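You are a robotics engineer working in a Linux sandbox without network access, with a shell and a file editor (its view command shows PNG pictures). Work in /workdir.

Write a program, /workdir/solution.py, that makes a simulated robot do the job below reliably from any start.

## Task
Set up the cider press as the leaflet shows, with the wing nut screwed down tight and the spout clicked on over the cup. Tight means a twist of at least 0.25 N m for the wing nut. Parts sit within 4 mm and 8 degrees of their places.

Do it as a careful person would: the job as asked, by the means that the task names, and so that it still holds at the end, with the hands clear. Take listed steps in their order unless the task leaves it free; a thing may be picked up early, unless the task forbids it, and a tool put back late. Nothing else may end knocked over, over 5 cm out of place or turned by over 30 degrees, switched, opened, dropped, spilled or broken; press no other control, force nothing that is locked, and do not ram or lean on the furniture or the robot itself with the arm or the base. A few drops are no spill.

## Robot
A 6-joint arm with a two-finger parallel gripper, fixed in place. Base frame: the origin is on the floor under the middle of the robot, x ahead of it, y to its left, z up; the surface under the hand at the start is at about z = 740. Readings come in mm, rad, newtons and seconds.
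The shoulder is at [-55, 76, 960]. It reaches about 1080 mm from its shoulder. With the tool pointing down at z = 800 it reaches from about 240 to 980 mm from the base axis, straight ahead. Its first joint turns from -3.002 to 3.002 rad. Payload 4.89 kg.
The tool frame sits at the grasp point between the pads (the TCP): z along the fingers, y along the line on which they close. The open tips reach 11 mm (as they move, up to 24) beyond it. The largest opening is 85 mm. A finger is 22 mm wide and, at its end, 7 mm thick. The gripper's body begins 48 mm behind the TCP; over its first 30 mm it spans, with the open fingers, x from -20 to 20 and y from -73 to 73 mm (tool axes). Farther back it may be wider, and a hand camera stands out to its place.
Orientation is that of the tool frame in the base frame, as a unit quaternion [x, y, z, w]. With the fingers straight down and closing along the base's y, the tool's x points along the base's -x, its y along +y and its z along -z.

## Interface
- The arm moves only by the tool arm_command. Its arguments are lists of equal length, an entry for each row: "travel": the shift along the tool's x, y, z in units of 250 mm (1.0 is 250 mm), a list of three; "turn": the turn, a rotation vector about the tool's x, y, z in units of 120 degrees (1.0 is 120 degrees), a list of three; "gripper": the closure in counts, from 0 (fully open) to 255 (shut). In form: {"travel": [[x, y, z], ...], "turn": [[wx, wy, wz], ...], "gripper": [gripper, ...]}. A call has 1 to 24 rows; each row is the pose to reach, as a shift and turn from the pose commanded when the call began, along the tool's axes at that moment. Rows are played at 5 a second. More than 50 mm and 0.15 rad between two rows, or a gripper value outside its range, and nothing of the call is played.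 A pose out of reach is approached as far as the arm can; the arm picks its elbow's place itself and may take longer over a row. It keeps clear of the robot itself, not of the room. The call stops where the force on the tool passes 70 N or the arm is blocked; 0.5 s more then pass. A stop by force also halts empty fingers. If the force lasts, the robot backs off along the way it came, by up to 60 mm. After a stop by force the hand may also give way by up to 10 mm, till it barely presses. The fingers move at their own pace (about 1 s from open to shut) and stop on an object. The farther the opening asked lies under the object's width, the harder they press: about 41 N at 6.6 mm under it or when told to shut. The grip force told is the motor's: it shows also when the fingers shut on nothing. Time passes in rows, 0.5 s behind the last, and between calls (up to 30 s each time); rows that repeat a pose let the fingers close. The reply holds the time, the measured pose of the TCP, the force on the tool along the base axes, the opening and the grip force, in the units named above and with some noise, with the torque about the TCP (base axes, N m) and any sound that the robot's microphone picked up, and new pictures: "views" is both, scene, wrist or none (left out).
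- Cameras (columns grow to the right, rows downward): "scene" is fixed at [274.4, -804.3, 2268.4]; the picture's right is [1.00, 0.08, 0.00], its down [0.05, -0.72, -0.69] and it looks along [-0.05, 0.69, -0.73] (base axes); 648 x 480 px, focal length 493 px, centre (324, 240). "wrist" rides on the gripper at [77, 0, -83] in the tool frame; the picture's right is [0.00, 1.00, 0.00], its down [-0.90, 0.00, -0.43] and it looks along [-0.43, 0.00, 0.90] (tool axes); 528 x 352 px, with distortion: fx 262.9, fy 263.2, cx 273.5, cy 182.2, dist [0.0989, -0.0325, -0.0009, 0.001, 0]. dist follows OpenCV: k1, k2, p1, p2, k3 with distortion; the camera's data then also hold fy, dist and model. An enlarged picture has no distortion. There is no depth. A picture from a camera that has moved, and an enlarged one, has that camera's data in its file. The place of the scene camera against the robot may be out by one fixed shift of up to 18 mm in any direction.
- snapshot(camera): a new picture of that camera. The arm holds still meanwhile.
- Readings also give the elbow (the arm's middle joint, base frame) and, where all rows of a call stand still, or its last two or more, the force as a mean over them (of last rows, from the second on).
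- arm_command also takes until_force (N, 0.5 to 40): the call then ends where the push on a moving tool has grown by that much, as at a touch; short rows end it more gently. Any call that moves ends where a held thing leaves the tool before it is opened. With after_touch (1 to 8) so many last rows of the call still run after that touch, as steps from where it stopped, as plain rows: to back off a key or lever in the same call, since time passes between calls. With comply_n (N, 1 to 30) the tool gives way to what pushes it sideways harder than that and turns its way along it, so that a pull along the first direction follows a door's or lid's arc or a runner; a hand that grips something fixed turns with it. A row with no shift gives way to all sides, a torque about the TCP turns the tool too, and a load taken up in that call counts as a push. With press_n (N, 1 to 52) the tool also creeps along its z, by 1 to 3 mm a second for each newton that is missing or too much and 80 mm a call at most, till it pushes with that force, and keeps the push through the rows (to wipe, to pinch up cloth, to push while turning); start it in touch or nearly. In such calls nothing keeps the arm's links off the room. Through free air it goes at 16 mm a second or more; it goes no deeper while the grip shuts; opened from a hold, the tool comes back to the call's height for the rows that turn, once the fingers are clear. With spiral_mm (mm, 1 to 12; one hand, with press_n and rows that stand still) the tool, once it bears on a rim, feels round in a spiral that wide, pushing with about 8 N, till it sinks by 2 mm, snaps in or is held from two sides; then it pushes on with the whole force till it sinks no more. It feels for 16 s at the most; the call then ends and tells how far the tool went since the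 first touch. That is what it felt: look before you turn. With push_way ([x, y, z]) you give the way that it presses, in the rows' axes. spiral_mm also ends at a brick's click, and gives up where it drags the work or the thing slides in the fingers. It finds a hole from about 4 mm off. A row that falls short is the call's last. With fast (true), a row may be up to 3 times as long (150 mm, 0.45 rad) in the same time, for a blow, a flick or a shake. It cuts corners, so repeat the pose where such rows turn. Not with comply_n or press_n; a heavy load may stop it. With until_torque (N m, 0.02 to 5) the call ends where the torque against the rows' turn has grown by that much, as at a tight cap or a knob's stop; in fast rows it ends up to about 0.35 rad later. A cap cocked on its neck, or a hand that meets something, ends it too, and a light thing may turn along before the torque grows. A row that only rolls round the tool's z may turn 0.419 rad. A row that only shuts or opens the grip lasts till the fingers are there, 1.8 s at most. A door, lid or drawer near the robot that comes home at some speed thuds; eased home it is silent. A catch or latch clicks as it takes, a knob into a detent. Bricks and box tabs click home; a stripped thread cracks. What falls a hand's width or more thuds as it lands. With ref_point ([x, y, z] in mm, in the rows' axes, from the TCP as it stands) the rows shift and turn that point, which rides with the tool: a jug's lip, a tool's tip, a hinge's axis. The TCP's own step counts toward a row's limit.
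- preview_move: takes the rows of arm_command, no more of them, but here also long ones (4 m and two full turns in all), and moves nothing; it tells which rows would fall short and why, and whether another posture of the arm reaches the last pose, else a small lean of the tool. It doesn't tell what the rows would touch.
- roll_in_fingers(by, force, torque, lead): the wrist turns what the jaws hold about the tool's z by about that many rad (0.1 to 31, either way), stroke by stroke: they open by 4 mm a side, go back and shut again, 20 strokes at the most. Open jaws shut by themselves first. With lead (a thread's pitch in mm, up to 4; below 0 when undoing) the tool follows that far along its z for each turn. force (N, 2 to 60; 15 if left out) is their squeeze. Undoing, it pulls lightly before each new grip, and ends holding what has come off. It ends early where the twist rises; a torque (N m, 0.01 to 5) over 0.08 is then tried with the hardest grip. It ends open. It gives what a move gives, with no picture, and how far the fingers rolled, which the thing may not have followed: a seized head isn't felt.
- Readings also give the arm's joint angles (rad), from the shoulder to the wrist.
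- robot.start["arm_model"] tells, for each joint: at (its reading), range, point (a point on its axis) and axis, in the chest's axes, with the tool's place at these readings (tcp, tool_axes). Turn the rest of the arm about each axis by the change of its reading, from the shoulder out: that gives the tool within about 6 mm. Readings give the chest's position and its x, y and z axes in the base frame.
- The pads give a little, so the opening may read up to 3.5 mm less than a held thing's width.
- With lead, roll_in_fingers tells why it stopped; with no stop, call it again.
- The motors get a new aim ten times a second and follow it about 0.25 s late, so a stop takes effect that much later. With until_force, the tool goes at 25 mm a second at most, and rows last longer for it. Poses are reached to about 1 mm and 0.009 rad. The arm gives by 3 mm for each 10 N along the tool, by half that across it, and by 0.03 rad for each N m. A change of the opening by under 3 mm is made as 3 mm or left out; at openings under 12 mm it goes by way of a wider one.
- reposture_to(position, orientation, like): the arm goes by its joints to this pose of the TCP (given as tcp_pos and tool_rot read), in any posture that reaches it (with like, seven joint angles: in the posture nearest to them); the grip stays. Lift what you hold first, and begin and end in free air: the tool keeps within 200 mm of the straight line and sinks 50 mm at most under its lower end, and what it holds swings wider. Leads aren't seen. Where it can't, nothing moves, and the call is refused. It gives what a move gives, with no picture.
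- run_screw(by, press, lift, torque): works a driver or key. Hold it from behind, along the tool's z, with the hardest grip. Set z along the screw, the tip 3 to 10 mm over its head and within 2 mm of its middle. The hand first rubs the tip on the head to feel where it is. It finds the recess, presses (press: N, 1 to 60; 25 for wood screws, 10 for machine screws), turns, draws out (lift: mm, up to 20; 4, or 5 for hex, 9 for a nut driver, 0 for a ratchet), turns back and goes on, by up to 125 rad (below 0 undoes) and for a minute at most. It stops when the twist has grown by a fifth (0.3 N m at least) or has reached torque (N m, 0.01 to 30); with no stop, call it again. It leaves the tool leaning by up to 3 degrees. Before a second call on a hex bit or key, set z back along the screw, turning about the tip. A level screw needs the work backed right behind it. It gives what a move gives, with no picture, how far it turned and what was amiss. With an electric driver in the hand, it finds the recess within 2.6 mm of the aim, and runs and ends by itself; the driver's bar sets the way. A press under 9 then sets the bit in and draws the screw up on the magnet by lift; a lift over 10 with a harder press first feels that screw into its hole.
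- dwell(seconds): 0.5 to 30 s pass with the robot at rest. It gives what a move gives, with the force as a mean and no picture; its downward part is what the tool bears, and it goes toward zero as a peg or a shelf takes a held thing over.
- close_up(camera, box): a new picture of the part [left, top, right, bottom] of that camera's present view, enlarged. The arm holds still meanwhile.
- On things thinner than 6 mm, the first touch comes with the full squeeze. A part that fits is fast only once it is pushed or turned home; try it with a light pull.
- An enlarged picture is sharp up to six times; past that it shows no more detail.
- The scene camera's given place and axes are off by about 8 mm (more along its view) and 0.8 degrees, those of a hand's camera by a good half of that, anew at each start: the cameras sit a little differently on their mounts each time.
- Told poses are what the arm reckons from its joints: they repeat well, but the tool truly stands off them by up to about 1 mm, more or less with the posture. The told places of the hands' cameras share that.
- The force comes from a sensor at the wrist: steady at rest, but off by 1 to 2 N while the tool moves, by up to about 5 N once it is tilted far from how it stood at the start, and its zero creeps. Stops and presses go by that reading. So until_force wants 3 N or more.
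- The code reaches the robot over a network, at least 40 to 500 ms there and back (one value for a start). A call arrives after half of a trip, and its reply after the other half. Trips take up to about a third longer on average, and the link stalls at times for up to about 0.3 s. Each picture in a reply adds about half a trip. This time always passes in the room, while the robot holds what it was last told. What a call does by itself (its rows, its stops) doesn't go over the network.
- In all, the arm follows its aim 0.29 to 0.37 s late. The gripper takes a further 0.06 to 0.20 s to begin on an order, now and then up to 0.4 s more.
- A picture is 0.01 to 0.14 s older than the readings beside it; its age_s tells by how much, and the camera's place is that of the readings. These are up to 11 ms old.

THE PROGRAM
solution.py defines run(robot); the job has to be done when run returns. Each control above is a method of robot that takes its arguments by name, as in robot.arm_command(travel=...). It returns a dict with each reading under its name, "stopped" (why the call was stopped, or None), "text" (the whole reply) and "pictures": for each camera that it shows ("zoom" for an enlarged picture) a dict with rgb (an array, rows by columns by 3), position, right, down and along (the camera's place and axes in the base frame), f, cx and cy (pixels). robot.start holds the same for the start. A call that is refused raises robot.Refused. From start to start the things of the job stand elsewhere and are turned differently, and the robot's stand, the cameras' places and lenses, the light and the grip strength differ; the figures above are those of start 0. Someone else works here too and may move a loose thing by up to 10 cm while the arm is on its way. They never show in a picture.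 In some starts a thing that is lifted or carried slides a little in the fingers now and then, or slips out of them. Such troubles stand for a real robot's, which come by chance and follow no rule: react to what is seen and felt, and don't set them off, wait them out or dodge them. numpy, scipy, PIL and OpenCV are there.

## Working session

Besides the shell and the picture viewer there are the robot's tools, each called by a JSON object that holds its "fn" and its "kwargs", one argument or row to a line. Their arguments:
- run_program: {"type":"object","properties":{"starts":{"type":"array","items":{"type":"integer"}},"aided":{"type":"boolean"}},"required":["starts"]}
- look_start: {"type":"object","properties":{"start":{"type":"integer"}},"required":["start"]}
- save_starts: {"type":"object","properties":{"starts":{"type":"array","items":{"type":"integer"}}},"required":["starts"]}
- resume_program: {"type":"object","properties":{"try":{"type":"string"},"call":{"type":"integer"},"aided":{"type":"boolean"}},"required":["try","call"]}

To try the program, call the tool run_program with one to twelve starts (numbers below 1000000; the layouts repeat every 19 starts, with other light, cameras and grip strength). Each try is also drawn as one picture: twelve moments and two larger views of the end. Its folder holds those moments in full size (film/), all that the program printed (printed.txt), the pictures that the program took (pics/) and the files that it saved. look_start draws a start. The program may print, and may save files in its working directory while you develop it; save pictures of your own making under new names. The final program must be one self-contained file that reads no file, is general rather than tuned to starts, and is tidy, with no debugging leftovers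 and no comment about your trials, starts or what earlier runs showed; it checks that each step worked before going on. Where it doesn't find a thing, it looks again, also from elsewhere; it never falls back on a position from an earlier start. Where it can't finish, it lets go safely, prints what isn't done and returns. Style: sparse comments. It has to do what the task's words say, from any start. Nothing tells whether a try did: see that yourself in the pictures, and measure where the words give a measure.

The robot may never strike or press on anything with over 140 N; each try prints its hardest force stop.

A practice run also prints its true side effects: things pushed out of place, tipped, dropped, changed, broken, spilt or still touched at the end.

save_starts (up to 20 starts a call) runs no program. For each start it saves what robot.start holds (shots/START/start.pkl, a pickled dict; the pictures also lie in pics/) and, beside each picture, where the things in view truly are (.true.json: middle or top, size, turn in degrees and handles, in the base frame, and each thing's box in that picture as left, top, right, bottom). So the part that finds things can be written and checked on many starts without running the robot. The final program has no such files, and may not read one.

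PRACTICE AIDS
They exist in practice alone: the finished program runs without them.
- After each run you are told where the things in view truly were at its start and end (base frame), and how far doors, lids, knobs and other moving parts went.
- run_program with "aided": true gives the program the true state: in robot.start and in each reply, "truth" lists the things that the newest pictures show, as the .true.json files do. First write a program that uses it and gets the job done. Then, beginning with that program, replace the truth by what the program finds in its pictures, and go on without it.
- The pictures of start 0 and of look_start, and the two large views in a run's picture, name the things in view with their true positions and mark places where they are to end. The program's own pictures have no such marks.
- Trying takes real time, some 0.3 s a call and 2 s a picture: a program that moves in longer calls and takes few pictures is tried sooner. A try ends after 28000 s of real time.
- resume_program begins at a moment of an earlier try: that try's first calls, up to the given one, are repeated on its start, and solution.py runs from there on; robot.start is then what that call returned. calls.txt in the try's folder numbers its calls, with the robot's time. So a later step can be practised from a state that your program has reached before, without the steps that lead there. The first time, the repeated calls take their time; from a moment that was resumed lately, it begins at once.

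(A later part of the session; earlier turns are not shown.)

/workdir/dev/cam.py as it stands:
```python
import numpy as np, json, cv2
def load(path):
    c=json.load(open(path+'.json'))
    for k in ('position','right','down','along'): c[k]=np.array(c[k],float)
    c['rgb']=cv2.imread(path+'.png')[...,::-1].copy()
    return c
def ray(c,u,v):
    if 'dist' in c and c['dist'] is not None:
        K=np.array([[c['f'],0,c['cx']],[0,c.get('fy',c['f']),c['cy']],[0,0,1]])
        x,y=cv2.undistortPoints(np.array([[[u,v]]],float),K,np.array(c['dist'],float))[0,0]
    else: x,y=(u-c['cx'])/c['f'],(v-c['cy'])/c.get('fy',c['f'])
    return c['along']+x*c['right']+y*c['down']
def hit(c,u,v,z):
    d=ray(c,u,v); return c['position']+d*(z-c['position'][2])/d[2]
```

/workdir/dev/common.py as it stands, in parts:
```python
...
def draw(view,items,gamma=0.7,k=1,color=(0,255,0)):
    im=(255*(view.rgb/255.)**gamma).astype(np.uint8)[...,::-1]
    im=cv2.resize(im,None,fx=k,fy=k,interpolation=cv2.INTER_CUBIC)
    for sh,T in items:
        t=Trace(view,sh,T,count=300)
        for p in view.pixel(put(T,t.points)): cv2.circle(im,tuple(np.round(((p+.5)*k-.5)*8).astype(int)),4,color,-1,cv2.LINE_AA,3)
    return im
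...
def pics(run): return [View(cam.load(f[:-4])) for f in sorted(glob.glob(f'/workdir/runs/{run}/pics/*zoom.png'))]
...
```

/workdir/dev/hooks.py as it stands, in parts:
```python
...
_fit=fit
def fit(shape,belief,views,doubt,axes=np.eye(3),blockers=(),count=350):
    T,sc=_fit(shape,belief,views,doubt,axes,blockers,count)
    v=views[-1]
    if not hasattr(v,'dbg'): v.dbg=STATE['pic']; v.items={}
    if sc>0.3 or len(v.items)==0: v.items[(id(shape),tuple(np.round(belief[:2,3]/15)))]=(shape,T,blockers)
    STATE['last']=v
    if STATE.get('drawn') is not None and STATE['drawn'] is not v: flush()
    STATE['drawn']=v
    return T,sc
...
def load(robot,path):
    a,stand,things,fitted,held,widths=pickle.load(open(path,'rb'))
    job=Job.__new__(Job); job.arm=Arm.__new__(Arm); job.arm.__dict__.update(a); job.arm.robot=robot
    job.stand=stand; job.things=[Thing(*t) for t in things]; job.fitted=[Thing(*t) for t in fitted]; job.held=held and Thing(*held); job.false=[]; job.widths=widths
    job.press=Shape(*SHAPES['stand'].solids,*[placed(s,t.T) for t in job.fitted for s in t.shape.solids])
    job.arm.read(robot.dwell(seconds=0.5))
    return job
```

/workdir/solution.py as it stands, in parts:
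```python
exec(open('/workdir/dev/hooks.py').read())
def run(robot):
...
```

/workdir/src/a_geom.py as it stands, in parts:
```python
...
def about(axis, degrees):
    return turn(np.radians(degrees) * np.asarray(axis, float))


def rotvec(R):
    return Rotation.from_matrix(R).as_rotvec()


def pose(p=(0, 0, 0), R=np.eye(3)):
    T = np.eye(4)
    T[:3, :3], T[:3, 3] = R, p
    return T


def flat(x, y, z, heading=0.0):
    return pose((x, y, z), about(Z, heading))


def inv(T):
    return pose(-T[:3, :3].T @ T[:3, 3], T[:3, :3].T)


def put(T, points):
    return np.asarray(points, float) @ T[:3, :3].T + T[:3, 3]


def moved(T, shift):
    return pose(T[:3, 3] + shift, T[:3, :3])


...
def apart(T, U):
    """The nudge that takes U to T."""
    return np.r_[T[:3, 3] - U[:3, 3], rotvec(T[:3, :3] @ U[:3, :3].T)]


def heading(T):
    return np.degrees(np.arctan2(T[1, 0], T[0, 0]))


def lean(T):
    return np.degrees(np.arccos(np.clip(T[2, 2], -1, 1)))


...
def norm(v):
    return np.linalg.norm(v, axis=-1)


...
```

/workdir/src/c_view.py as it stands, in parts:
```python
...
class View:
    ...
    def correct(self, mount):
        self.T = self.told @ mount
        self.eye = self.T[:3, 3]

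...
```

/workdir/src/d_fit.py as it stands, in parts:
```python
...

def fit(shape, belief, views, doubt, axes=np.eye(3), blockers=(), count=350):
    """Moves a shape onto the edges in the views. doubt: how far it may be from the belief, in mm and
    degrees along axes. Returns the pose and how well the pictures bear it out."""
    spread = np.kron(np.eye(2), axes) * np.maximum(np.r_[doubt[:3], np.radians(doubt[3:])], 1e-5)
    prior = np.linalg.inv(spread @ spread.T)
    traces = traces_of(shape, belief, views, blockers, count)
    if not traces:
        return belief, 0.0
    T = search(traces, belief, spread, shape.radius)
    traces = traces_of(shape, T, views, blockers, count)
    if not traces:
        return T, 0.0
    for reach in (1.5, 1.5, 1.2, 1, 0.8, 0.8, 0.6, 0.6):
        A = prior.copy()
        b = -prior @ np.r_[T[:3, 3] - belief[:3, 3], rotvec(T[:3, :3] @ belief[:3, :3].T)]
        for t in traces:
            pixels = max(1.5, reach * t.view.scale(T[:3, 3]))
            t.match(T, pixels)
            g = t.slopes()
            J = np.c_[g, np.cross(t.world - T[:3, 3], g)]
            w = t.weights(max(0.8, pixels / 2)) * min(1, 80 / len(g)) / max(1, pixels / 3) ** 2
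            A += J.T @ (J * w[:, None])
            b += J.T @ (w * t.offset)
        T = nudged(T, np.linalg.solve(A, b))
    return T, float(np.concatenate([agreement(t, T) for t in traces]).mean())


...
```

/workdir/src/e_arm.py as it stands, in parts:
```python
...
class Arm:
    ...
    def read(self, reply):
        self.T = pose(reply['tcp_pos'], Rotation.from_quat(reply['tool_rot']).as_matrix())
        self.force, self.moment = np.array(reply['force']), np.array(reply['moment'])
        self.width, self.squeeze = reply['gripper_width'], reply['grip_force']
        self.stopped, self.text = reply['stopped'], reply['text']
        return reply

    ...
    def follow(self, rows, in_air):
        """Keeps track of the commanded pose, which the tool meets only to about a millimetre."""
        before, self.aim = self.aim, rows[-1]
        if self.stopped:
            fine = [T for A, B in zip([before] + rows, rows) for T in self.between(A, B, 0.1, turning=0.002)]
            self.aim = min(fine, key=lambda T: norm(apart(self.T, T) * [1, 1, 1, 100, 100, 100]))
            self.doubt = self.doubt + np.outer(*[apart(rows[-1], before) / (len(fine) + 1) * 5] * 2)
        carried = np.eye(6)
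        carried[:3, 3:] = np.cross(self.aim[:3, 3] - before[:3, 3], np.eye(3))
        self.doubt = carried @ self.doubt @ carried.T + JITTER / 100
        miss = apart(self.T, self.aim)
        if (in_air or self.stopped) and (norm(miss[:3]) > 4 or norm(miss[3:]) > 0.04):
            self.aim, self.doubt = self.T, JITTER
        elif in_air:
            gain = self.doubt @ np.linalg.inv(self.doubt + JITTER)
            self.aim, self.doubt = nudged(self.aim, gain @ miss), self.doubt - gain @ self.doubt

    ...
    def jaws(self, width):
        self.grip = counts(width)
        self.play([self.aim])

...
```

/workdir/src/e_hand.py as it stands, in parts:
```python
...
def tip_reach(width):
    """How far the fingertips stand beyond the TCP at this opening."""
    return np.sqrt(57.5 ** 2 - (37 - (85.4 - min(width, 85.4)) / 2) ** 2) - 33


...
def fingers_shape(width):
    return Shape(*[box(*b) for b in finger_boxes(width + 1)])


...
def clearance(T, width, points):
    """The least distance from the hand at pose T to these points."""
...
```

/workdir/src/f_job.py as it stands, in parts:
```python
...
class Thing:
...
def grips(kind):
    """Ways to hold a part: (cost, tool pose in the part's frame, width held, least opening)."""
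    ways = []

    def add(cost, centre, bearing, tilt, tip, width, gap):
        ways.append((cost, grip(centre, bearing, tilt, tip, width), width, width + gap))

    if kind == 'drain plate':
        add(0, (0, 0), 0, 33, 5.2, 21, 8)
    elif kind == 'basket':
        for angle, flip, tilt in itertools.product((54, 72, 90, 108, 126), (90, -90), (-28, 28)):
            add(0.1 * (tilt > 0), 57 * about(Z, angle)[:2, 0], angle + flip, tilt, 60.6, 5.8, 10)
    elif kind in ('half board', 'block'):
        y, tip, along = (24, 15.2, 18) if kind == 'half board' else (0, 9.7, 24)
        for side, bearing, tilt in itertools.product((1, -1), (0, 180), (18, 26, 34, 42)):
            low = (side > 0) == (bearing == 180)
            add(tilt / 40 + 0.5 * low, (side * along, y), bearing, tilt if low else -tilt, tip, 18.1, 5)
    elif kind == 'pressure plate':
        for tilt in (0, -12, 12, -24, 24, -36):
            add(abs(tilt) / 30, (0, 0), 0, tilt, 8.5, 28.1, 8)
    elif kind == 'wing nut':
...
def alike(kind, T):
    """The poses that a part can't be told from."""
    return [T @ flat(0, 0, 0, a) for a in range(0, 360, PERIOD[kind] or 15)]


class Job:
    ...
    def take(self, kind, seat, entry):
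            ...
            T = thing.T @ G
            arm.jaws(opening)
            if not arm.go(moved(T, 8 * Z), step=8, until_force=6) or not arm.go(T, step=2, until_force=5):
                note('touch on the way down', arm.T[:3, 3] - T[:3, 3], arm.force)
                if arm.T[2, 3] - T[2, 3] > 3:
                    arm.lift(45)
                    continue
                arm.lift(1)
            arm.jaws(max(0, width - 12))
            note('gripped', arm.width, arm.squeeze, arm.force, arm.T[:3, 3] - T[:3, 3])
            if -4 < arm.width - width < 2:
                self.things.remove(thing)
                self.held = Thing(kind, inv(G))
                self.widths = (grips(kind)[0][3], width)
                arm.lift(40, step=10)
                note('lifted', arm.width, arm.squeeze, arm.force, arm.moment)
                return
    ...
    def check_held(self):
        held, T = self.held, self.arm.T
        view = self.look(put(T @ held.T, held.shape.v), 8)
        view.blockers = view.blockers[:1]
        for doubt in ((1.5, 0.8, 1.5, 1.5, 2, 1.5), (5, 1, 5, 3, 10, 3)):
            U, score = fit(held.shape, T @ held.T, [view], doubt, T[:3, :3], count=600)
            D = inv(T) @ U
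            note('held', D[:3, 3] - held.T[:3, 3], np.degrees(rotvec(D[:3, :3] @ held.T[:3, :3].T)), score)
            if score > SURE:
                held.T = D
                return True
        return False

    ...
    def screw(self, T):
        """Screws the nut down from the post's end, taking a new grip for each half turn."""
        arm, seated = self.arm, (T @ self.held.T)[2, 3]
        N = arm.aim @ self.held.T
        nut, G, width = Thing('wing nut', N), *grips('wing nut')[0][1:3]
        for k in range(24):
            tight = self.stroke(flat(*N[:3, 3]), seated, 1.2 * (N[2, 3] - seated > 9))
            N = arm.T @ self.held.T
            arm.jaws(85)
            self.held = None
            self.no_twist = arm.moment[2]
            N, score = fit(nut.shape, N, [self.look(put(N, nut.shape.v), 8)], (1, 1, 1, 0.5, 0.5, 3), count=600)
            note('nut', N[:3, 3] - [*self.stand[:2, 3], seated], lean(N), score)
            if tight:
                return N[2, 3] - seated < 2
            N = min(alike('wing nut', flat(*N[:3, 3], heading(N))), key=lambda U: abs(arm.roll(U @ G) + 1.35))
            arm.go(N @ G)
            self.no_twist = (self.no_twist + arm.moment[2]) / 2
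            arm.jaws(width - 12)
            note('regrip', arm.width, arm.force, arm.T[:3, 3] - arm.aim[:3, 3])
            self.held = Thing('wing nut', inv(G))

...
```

View /workdir/runs/013_start1/film.png

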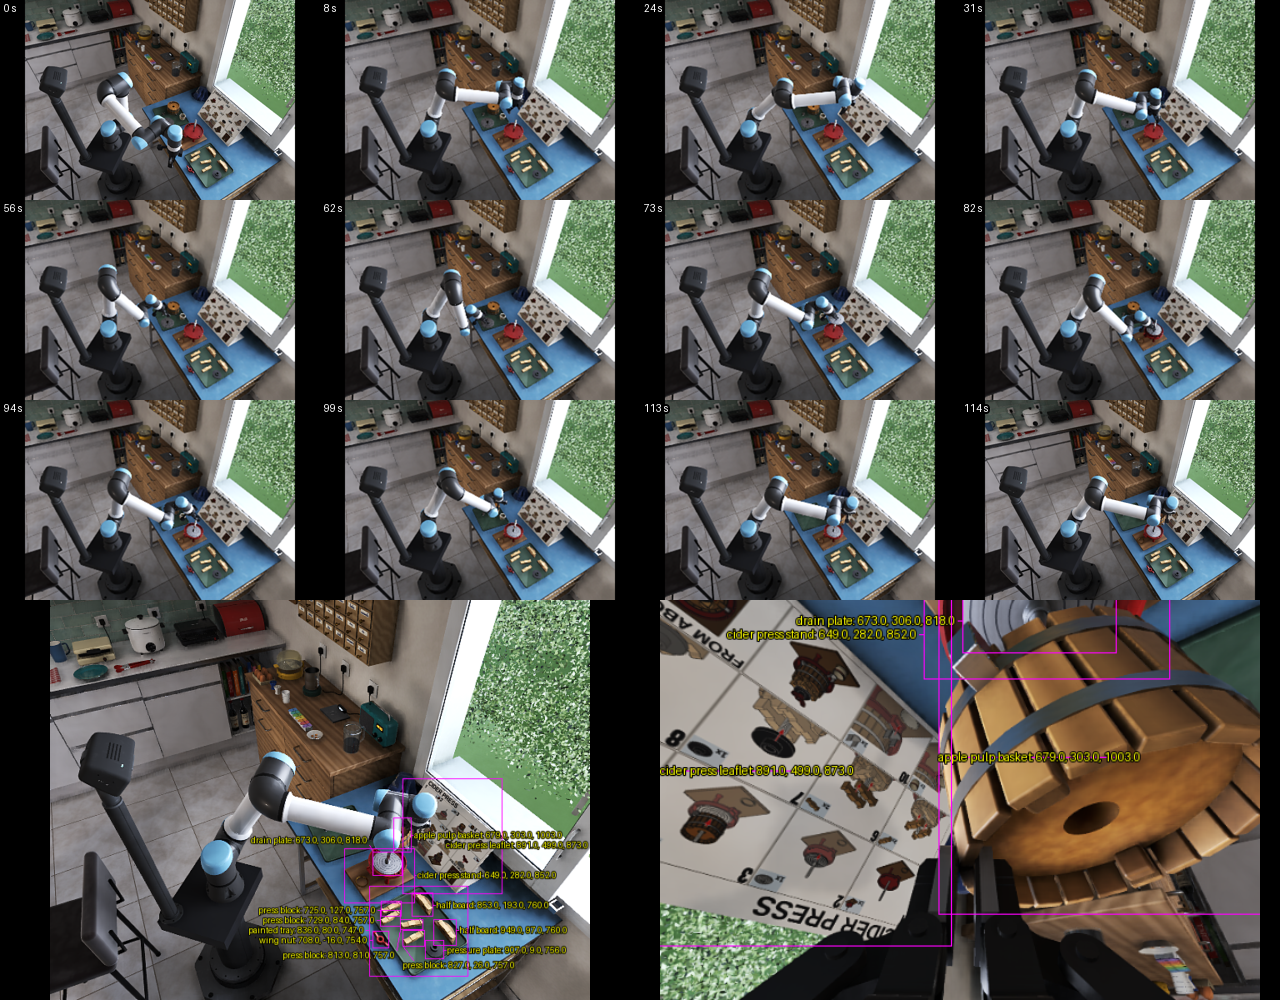

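```bash
cd /workdir; cat > /tmp/t1.py <<'E'
exec(open('/workdir/dev/common.py').read())
exec(open('/workdir/src/f_job.py').read())
import pickle
a,stand,things,fitted,held,widths=pickle.load(open('runs/013_start1/s1.pkl','rb'))
vs=pics('013_start1'); v=vs[17]; v.correct(a['mount'])
T=pose([730.2, 302.9, 1065.6],Rotation.from_quat([0.734, -0.634, -0.186, -0.157]).as_matrix())
best=None
for c,G,w,o in grips('basket'):
    for U in alike('basket',np.eye(4)):
        d=apart(T@inv(G),moved(stand@U,Z*237.4)); e=norm(d[:3])+100*norm(d[3:])
        if best is None or e<best[0]: best=(e,G)
G=best[1]; print(best[0],G)
B=T@inv(G)
v.blockers=[(fingers_shape(7),T)]
out=[]
for rx in (-15,-8,0,8,15):
  for ry in (-10,0,10):
    D=T@pose(R=about(X,rx)@about(Y,ry))@pose((0,0,0))@inv(G)
    piv=pose((0,0,15)); D=T@piv@pose(R=about(X,rx)@about(Y,ry))@inv(piv)@inv(G)
    U,sc=fit(SHAPES['basket'],D,[v],(3,3,3,4,5,4),T[:3,:3],count=600)
    M=inv(T)@U@G
    print(rx,ry,round(sc,2),put(M,[0,0,15])-[0,0,15],np.degrees(rotvec(M[:3,:3])),'lean',round(lean(U),1),put(U,[0,0,37.5]))
    out.append((sc,U))
U=max(out,key=lambda o:o[0])[1]
cv2.imwrite('/tmp/o.png',draw(v,[(SHAPES['basket'],U)],k=2))
E
python3 /tmp/t1.py
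```

```text
1.8002456114972993 [[ 0.71 -0.59 -0.38 42.78]
 [-0.52 -0.81  0.28 39.37]
 [-0.47 -0.   -0.88 87.34]
 [ 0.    0.    0.    1.  ]]
-15 -10 0.18 [-11.09  -0.84   0.05] [-14.4   -2.93   0.25] lean 13.5 [ 665.32  309.43 1035.01]
-15 0 0.19 [-5.47  0.31  4.86] [-14.76   6.75   0.24] lean 14.9 [ 665.48  301.44 1028.45]
-15 10 0.2 [-0.04 -4.43  2.86] [-16.09  12.46   3.02] lean 20.1 [ 670.24  295.57 1030.63]
-8 -10 0.24 [-1.64 -1.1  -1.58] [ -8.64 -12.89  -5.27] lean 14.2 [ 669.52  304.91 1024.45]
-8 0 0.2 [ 4.3  -6.7   6.23] [-11.48  -2.22   2.05] lean 11.6 [ 672.91  302.65 1020.38]
-8 10 0.2 [-5.97 -4.3   9.91] [-9.86 14.99 -1.59] lean 16.9 [ 672.69  301.25 1019.2 ]
0 -10 0.22 [-0.26 -4.61  0.33] [ -1.68 -10.79   0.62] lean 11.2 [ 674.33  313.17 1019.15]
0 0 0.26 [-1.4  -1.32 -1.54] [ 0.01 -4.19 -6.  ] lean 5.1 [ 674.99  304.52 1015.56]
0 10 0.22 [-4.08 -6.93  6.93] [-0.75 16.4   4.68] lean 16.5 [ 676.94  307.28 1014.42]
8 -10 0.24 [-2.29 -3.47  0.43] [  6.79 -10.45  -3.54] lean 12.9 [ 679.1   316.71 1010.97]
8 0 0.36 [-0.3   0.1   4.17] [ 5.48 -1.77 -9.51] lean 9.2 [ 678.33  304.98 1003.84]
8 10 0.37 [-1.5  -0.21  1.58] [ 6.5   4.37 -9.03] lean 10.5 [ 679.93  301.46 1005.98]
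15 -10 0.27 [-0.58 -1.54  4.25] [13.75 -7.75 -2.83] lean 15.3 [ 682.03  319.51 1001.6 ]
15 0 0.44 [17.61  2.07 -3.79] [15.2  -3.14  6.51] lean 10.5 [ 680.16  303.94 1002.3 ]
15 10 0.35 [15.59  2.61 -3.61] [15.63 -1.21  5.79] lean 10.8 [ 679.94  303.96 1002.05]
```

View /tmp/o.png

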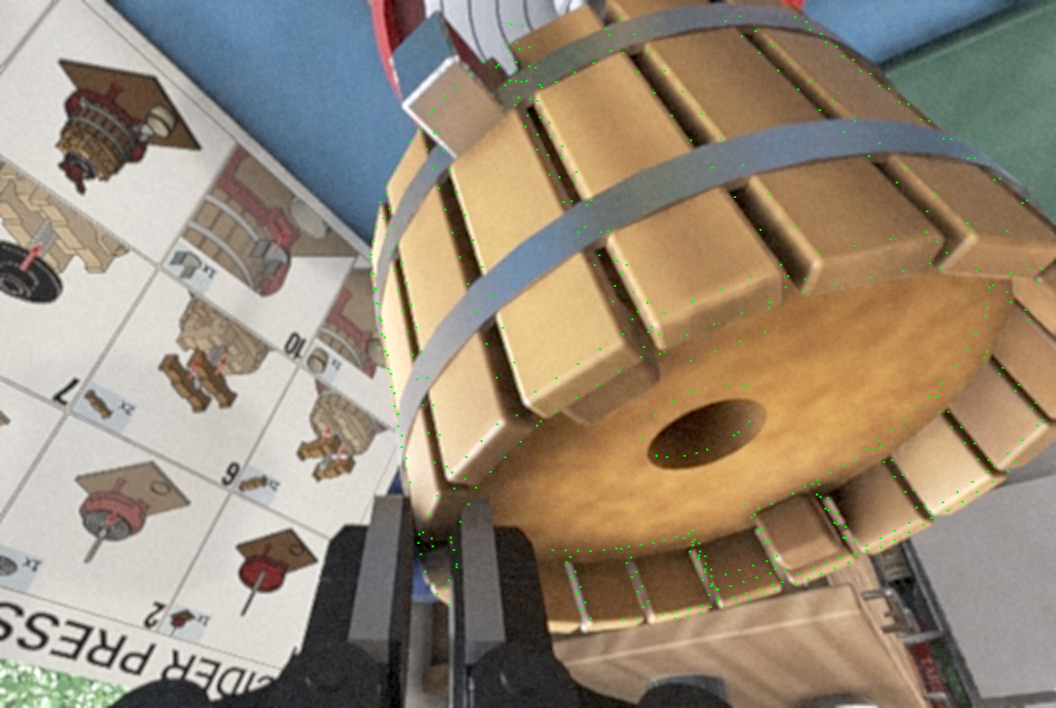

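```bash
cd /workdir; python3 - <<'E'
import re
s=open('src/f_job.py').read()
s=s.replace("""        for angle, flip, tilt in itertools.product((54, 72, 90, 108, 126), (90, -90), (-28, 28)):
            add(0.1 * (tilt > 0), 57 * about(Z, angle)[:2, 0], angle + flip, tilt, 60.6, 5.8, 10)
""","""        for side, tilt in itertools.product((1, -1), (-26, 26, -31, 31, -36, 36)):
            add(0.1 * (tilt > 0) + abs(tilt) / 40, (52.25, 6.5 * side * np.sign(tilt)), 90 * side, tilt, 60.6, 15.3, 8)
""")
s=s.replace("""        for doubt in ((1.5, 0.8, 1.5, 1.5, 2, 1.5), (5, 1, 5, 3, 10, 3)):
            U, score = fit(held.shape, T @ held.T, [view], doubt, T[:3, :3], count=600)""","""        pads = T @ pose(Z * (tip_reach(self.arm.width) - 6))
        for doubt in ((1.2, 0.8, 1.2, 2, 2, 2), (4, 1, 4, 6, 10, 6)):
            U, score = fit(held.shape, T @ held.T, [view], doubt, pads, count=600)""")
s=s.replace("arm.jaws(max(0, width - 12))","arm.jaws(0)").replace("arm.jaws(width - 12)","arm.jaws(0)")
open('src/f_job.py','w').write(s)
s=open('src/d_fit.py').read()
s=s.replace('''def fit(shape, belief, views, doubt, axes=np.eye(3), blockers=(), count=350):
    """Moves a shape onto the edges in the views. doubt: how far it may be from the belief, in mm and
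    degrees along axes. Returns the pose and how well the pictures bear it out."""
    spread = np.kron(np.eye(2), axes) * np.maximum(np.r_[doubt[:3], np.radians(doubt[3:])], 1e-5)
    prior = np.linalg.inv(spread @ spread.T)
''','''def fit(shape, belief, views, doubt, frame=None, blockers=(), count=350):
    """Moves a shape onto the edges in the views. doubt: how far it may be from the belief, in mm along
    and degrees about the frame's axes. Returns the pose and how well the pictures bear it out."""
    frame = pose(belief[:3, 3]) if frame is None else frame
    spread = lever(belief[:3, 3] - frame[:3, 3]) @ np.kron(np.eye(2), frame[:3, :3])
    spread = spread * np.maximum(np.r_[doubt[:3], np.radians(doubt[3:])], 1e-4)
    prior = np.linalg.inv(spread @ spread.T)
''')
s=s.replace("b = -prior @ np.r_[T[:3, 3] - belief[:3, 3], rotvec(T[:3, :3] @ belief[:3, :3].T)]","b = -prior @ apart(T, belief)")
open('src/d_fit.py','w').write(s)
s=open('src/a_geom.py').read()
s=s.replace('''def heading(T):''','''def lever(offset):
    """Turns a small nudge about one point into the same nudge about a point this far from it."""
    M = np.eye(6)
    M[:3, 3:] = np.cross(offset, np.eye(3))
    return M


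def heading(T):''')
open('src/a_geom.py','w').write(s)
s=open('src/e_arm.py').read()
s=s.replace("""        carried = np.eye(6)
        carried[:3, 3:] = np.cross(self.aim[:3, 3] - before[:3, 3], np.eye(3))
""","""        carried = lever(self.aim[:3, 3] - before[:3, 3])
""")
open('src/e_arm.py','w').write(s)
s=open('dev/hooks.py').read()
s=s.replace("axes=np.eye(3)","axes=None")
open('dev/hooks.py','w').write(s)
E
cat > /tmp/t2.py <<'E'
exec(open('/workdir/dev/common.py').read())
exec(open('/workdir/src/f_job.py').read())
print(lever(np.array([1.,0,0]))@[0,0,0,0,0,1], np.cross([0,0,1],[1,0,0]))
cloud=np.vstack([SHAPES['stand'].cloud()])
for c,G,w,o in grips('basket'):
    e=tip_reach(w); cs=put(G,[[11,0,e],[-11,0,e]])
    print(round(c,2),cs[cs[:,2].argmin()],[round(clearance(flat(0,0,71+l)@G,ww,cloud),1) for l in (0,12,30) for ww in (w,o)])
E
python3 /tmp/t2.py
```

```text
[0. 1. 0. 0. 0. 1.] [0 1 0]
0.65 [52.25  3.39 60.6 ] [-2.1, -2.1, -2.3, -2.5, -1.4, -1.4]
0.75 [52.25 -3.39 60.6 ] [-2.1, -2.1, -2.3, -2.5, -1.4, -1.4]
0.78 [52.25  2.93 60.6 ] [1.3, 0.1, 1.4, 0.1, 1.8, 0.1]
0.88 [52.25 -2.93 60.6 ] [1.3, 0.1, 1.4, 0.1, 1.8, 0.1]
0.9 [52.25  2.4  60.6 ] [4.5, 1.7, 4.5, 1.7, 4.5, 1.7]
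1.0 [52.25 -2.4  60.6 ] [4.5, 1.7, 4.5, 1.7, 4.5, 1.7]
0.65 [52.25 -3.39 60.6 ] [-2.1, -2.1, -2.3, -2.5, -1.4, -1.4]
0.75 [52.25  3.39 60.6 ] [-2.1, -2.1, -2.3, -2.5, -1.4, -1.4]
0.78 [52.25 -2.93 60.6 ] [1.3, 0.1, 1.4, 0.1, 1.8, 0.1]
0.88 [52.25  2.93 60.6 ] [1.3, 0.1, 1.4, 0.1, 1.8, 0.1]
0.9 [52.25 -2.4  60.6 ] [4.5, 1.7, 4.5, 1.7, 4.5, 1.7]
1.0 [52.25  2.4  60.6 ] [4.5, 1.7, 4.5, 1.7, 4.5, 1.7]
```

```bash
cd /workdir; python3 - <<'E'
s=open('src/f_job.py').read()
s=s.replace("(-26, 26, -31, 31, -36, 36)","(-33, 33, -37, 37)").replace("(52.25, 6.5 * side","(52.25, 7.5 * side").replace("60.6, 15.3, 8)","60.6, 15.3, 7)")
s=s.replace("arm.jaws(0)","arm.jaws(width - 12)")
open('src/f_job.py','w').write(s)
E
```

```text
(no output)
```

{"fn": "run_program", "kwargs": {
  "starts": [1]
}}

```text
start 1: the program crashed; ended at 1104 s after 758 calls; force stops 0; side effects: cider cup is still touched; picture: runs/014_start1/film.png
truly, at the start (base frame, mm): cider press stand middle [649.0, 282.0, 852.0], turned -45.0 degrees; drain plate middle [423.0, 379.0, 756.0], turned -52.0 degrees; apple pulp basket middle [435.0, 547.0, 783.0], turned -52.0 degrees; half board middle [853.0, 193.0, 760.0], turned -45.0 degrees; half board middle [949.0, 97.0, 760.0], turned -45.0 degrees; press block middle [725.0, 127.0, 757.0], turned 45.0 degrees; press block middle [729.0, 84.0, 757.0], turned -132.0 degrees; press block middle [813.0, 81.0, 757.0], turned -152.0 degrees; press block middle [827.0, 26.0, 757.0], turned 45.0 degrees; pressure plate middle [907.0, 9.0, 756.0], turned -45.0 degrees; cider cup middle [544.0, 473.0, 766.0], turned 115.0 degrees; wing nut middle [708.0, -16.0, 754.0], turned -33.0 degrees; juice spout middle [352.0, 471.0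, 758.0], turned -135.0 degrees
truly, at the end (base frame, mm): cider press stand middle [602.0, 224.0, 852.0], turned -36.0 degrees; drain plate middle [622.0, 251.0, 818.0], turned -73.0 degrees; apple pulp basket middle [622.0, 252.0, 849.0], turned -36.0 degrees; half board middle [640.0, 277.0, 885.0], turned -36.0 degrees; half board middle [606.0, 227.0, 885.0], turned 145.0 degrees; press block middle [610.0, 232.0, 915.0], turned 144.0 degrees; press block middle [636.0, 270.0, 916.0], turned 145.0 degrees; press block middle [642.0, 237.0, 902.0], turned -126.0 degrees; pressure plate middle [623.0, 251.0, 936.0], turned 54.0 degrees; cider cup middle [531.0, 182.0, 825.0], turned -24.0 degrees; wing nut middle [622.0, 252.0, 961.0], turned -82.0 degrees; painted tray middle [425.0, 470.0, 747.0], turned -52.0 degrees; painted tray middle [836.0, 80.0, 747.0], turned -45.0 degrees
0.06 0.02] -0.44 False
[722 p83] twist 132.0 [ 4.94  1.44 -3.06] [ 0.1 -1.  -0.4] [0.12 0.   0.03] -0.44 False
[723 p83] twist 135.0 [ 4.75  1.63 -3.04] [ 0.  -0.8 -0.5] [ 0.11 -0.01  0.02] -0.44 False
[724 p83] twist 138.0 [ 4.57  1.83 -3.03] [ 0.3 -0.8 -0.5] [0.11 0.02 0.04] -0.44 False
[725 p83] twist 141.0 [ 5.6   1.34 -3.21] [ 0.2 -1.  -0.6] [0.14 0.02 0.02] -0.44 False
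[726 p83] twist 144.0 [ 5.64  1.66 -3.3 ] [-0.3 -0.8 -0.5] [ 0.09 -0.04  0.02] -0.44 False
[727 p83] twist 147.0 [ 5.5   1.88 -3.39] [-0.2 -0.8 -0.4] [ 0.1  -0.05  0.01] -0.44 False
[728 p83] twist 150.0 [ 5.36  2.12 -3.37] [ 0.5 -1.3 -0.3] [0.17 0.06 0.04] -0.44 False
[729 p83] twist 153.0 [ 5.74  1.06 -3.36] [ 0.  -0.7 -0.5] [ 0.11 -0.01  0.03] -0.44 False
[730 p83] twist 156.0 [ 5.53  1.3  -3.34] [ 0.5 -0.7 -0.7] [0.1  0.07 0.04] -0.44 False
[731 p83] twist 159.0 [ 5.44  1.55 -3.23] [ 0.2 -0.7 -0.5] [0.1  0.02 0.04] -0.44 False
[732 p83] twist 162.0 [ 5.46  1.21 -3.01] [ 0.3 -1.  -0.5] [0.12 0.02 0.04] -0.44 False
[733 p83] twist 165.0 [ 5.59  1.47 -2.8 ] [ 0.1 -0.9 -0.4] [0.12 0.   0.03] -0.44 False
[734 p83] twist 168.0 [ 6.63  1.93 -2.68] [ 4.1  0.4 -0.8] [ 0.09 -0.06  0.16] -0.44 False
[737 p84] nut [5.4  5.52 8.7 ] 2.08 0.24
[737 p84] screwed False
[742 p85] stand [ 0.72 -0.66 -0.02] -44.68 0.03 0.13
[742 p85] seated wing nut [ 0.99 -0.43 -0.14] 1.08 0.05 0.2
[742 p85] CHECKPOINT s10
[742 p85] plan cup -0.13
[747 p86] refit cup 0.64 0.71 1.15 1.84 [0.11 0.15 0.49]
[747 p86] plan cup -0.2
[749 p87] refit cup 0.85 0.86 0.07 0.98 [ 0.02  0.16 -0.96]
[749 p87] refit cup 0.76 0.76 0.1 1.02 [ 0.03 -0.02  0.04]
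[753 p87] gripped 53.3 21.1 [ 0.5 -1.1 -0.2] [0.24 0.39 0.77]
[754 p87] lifted 53.3 21.7 [ 0.4 -0.8 -1.4] [0.12 0.05 0.03]
[757 p88] held [-2.31 -0.53 -1.43] [ 0.78 -2.31  0.14] 0.24
[757 p88] held [-6.03  0.84  1.88] [ 0.42 -0.77  1.25] 0.25
[758 p89] stand [-1.28 -1.45 -0.15] -44.69 0.02 0.13
Traceback (most recent call last):
  File "solution.py", line 7, in run
    job.step(*st); save(job,'s%d'%(i+1))
    ~~~~~~~~^^^^^
  File "/workdir/src/f_job.py", line 474, in step
    T, seat = self.line_up(seat, entry)
              ~~~~~~~~~~~~^^^^^^^^^^^^^
  File "/workdir/src/f_job.py", line 384, in line_up
    raise Trouble('stand lost')
<run_path>.Trouble: stand lost
```

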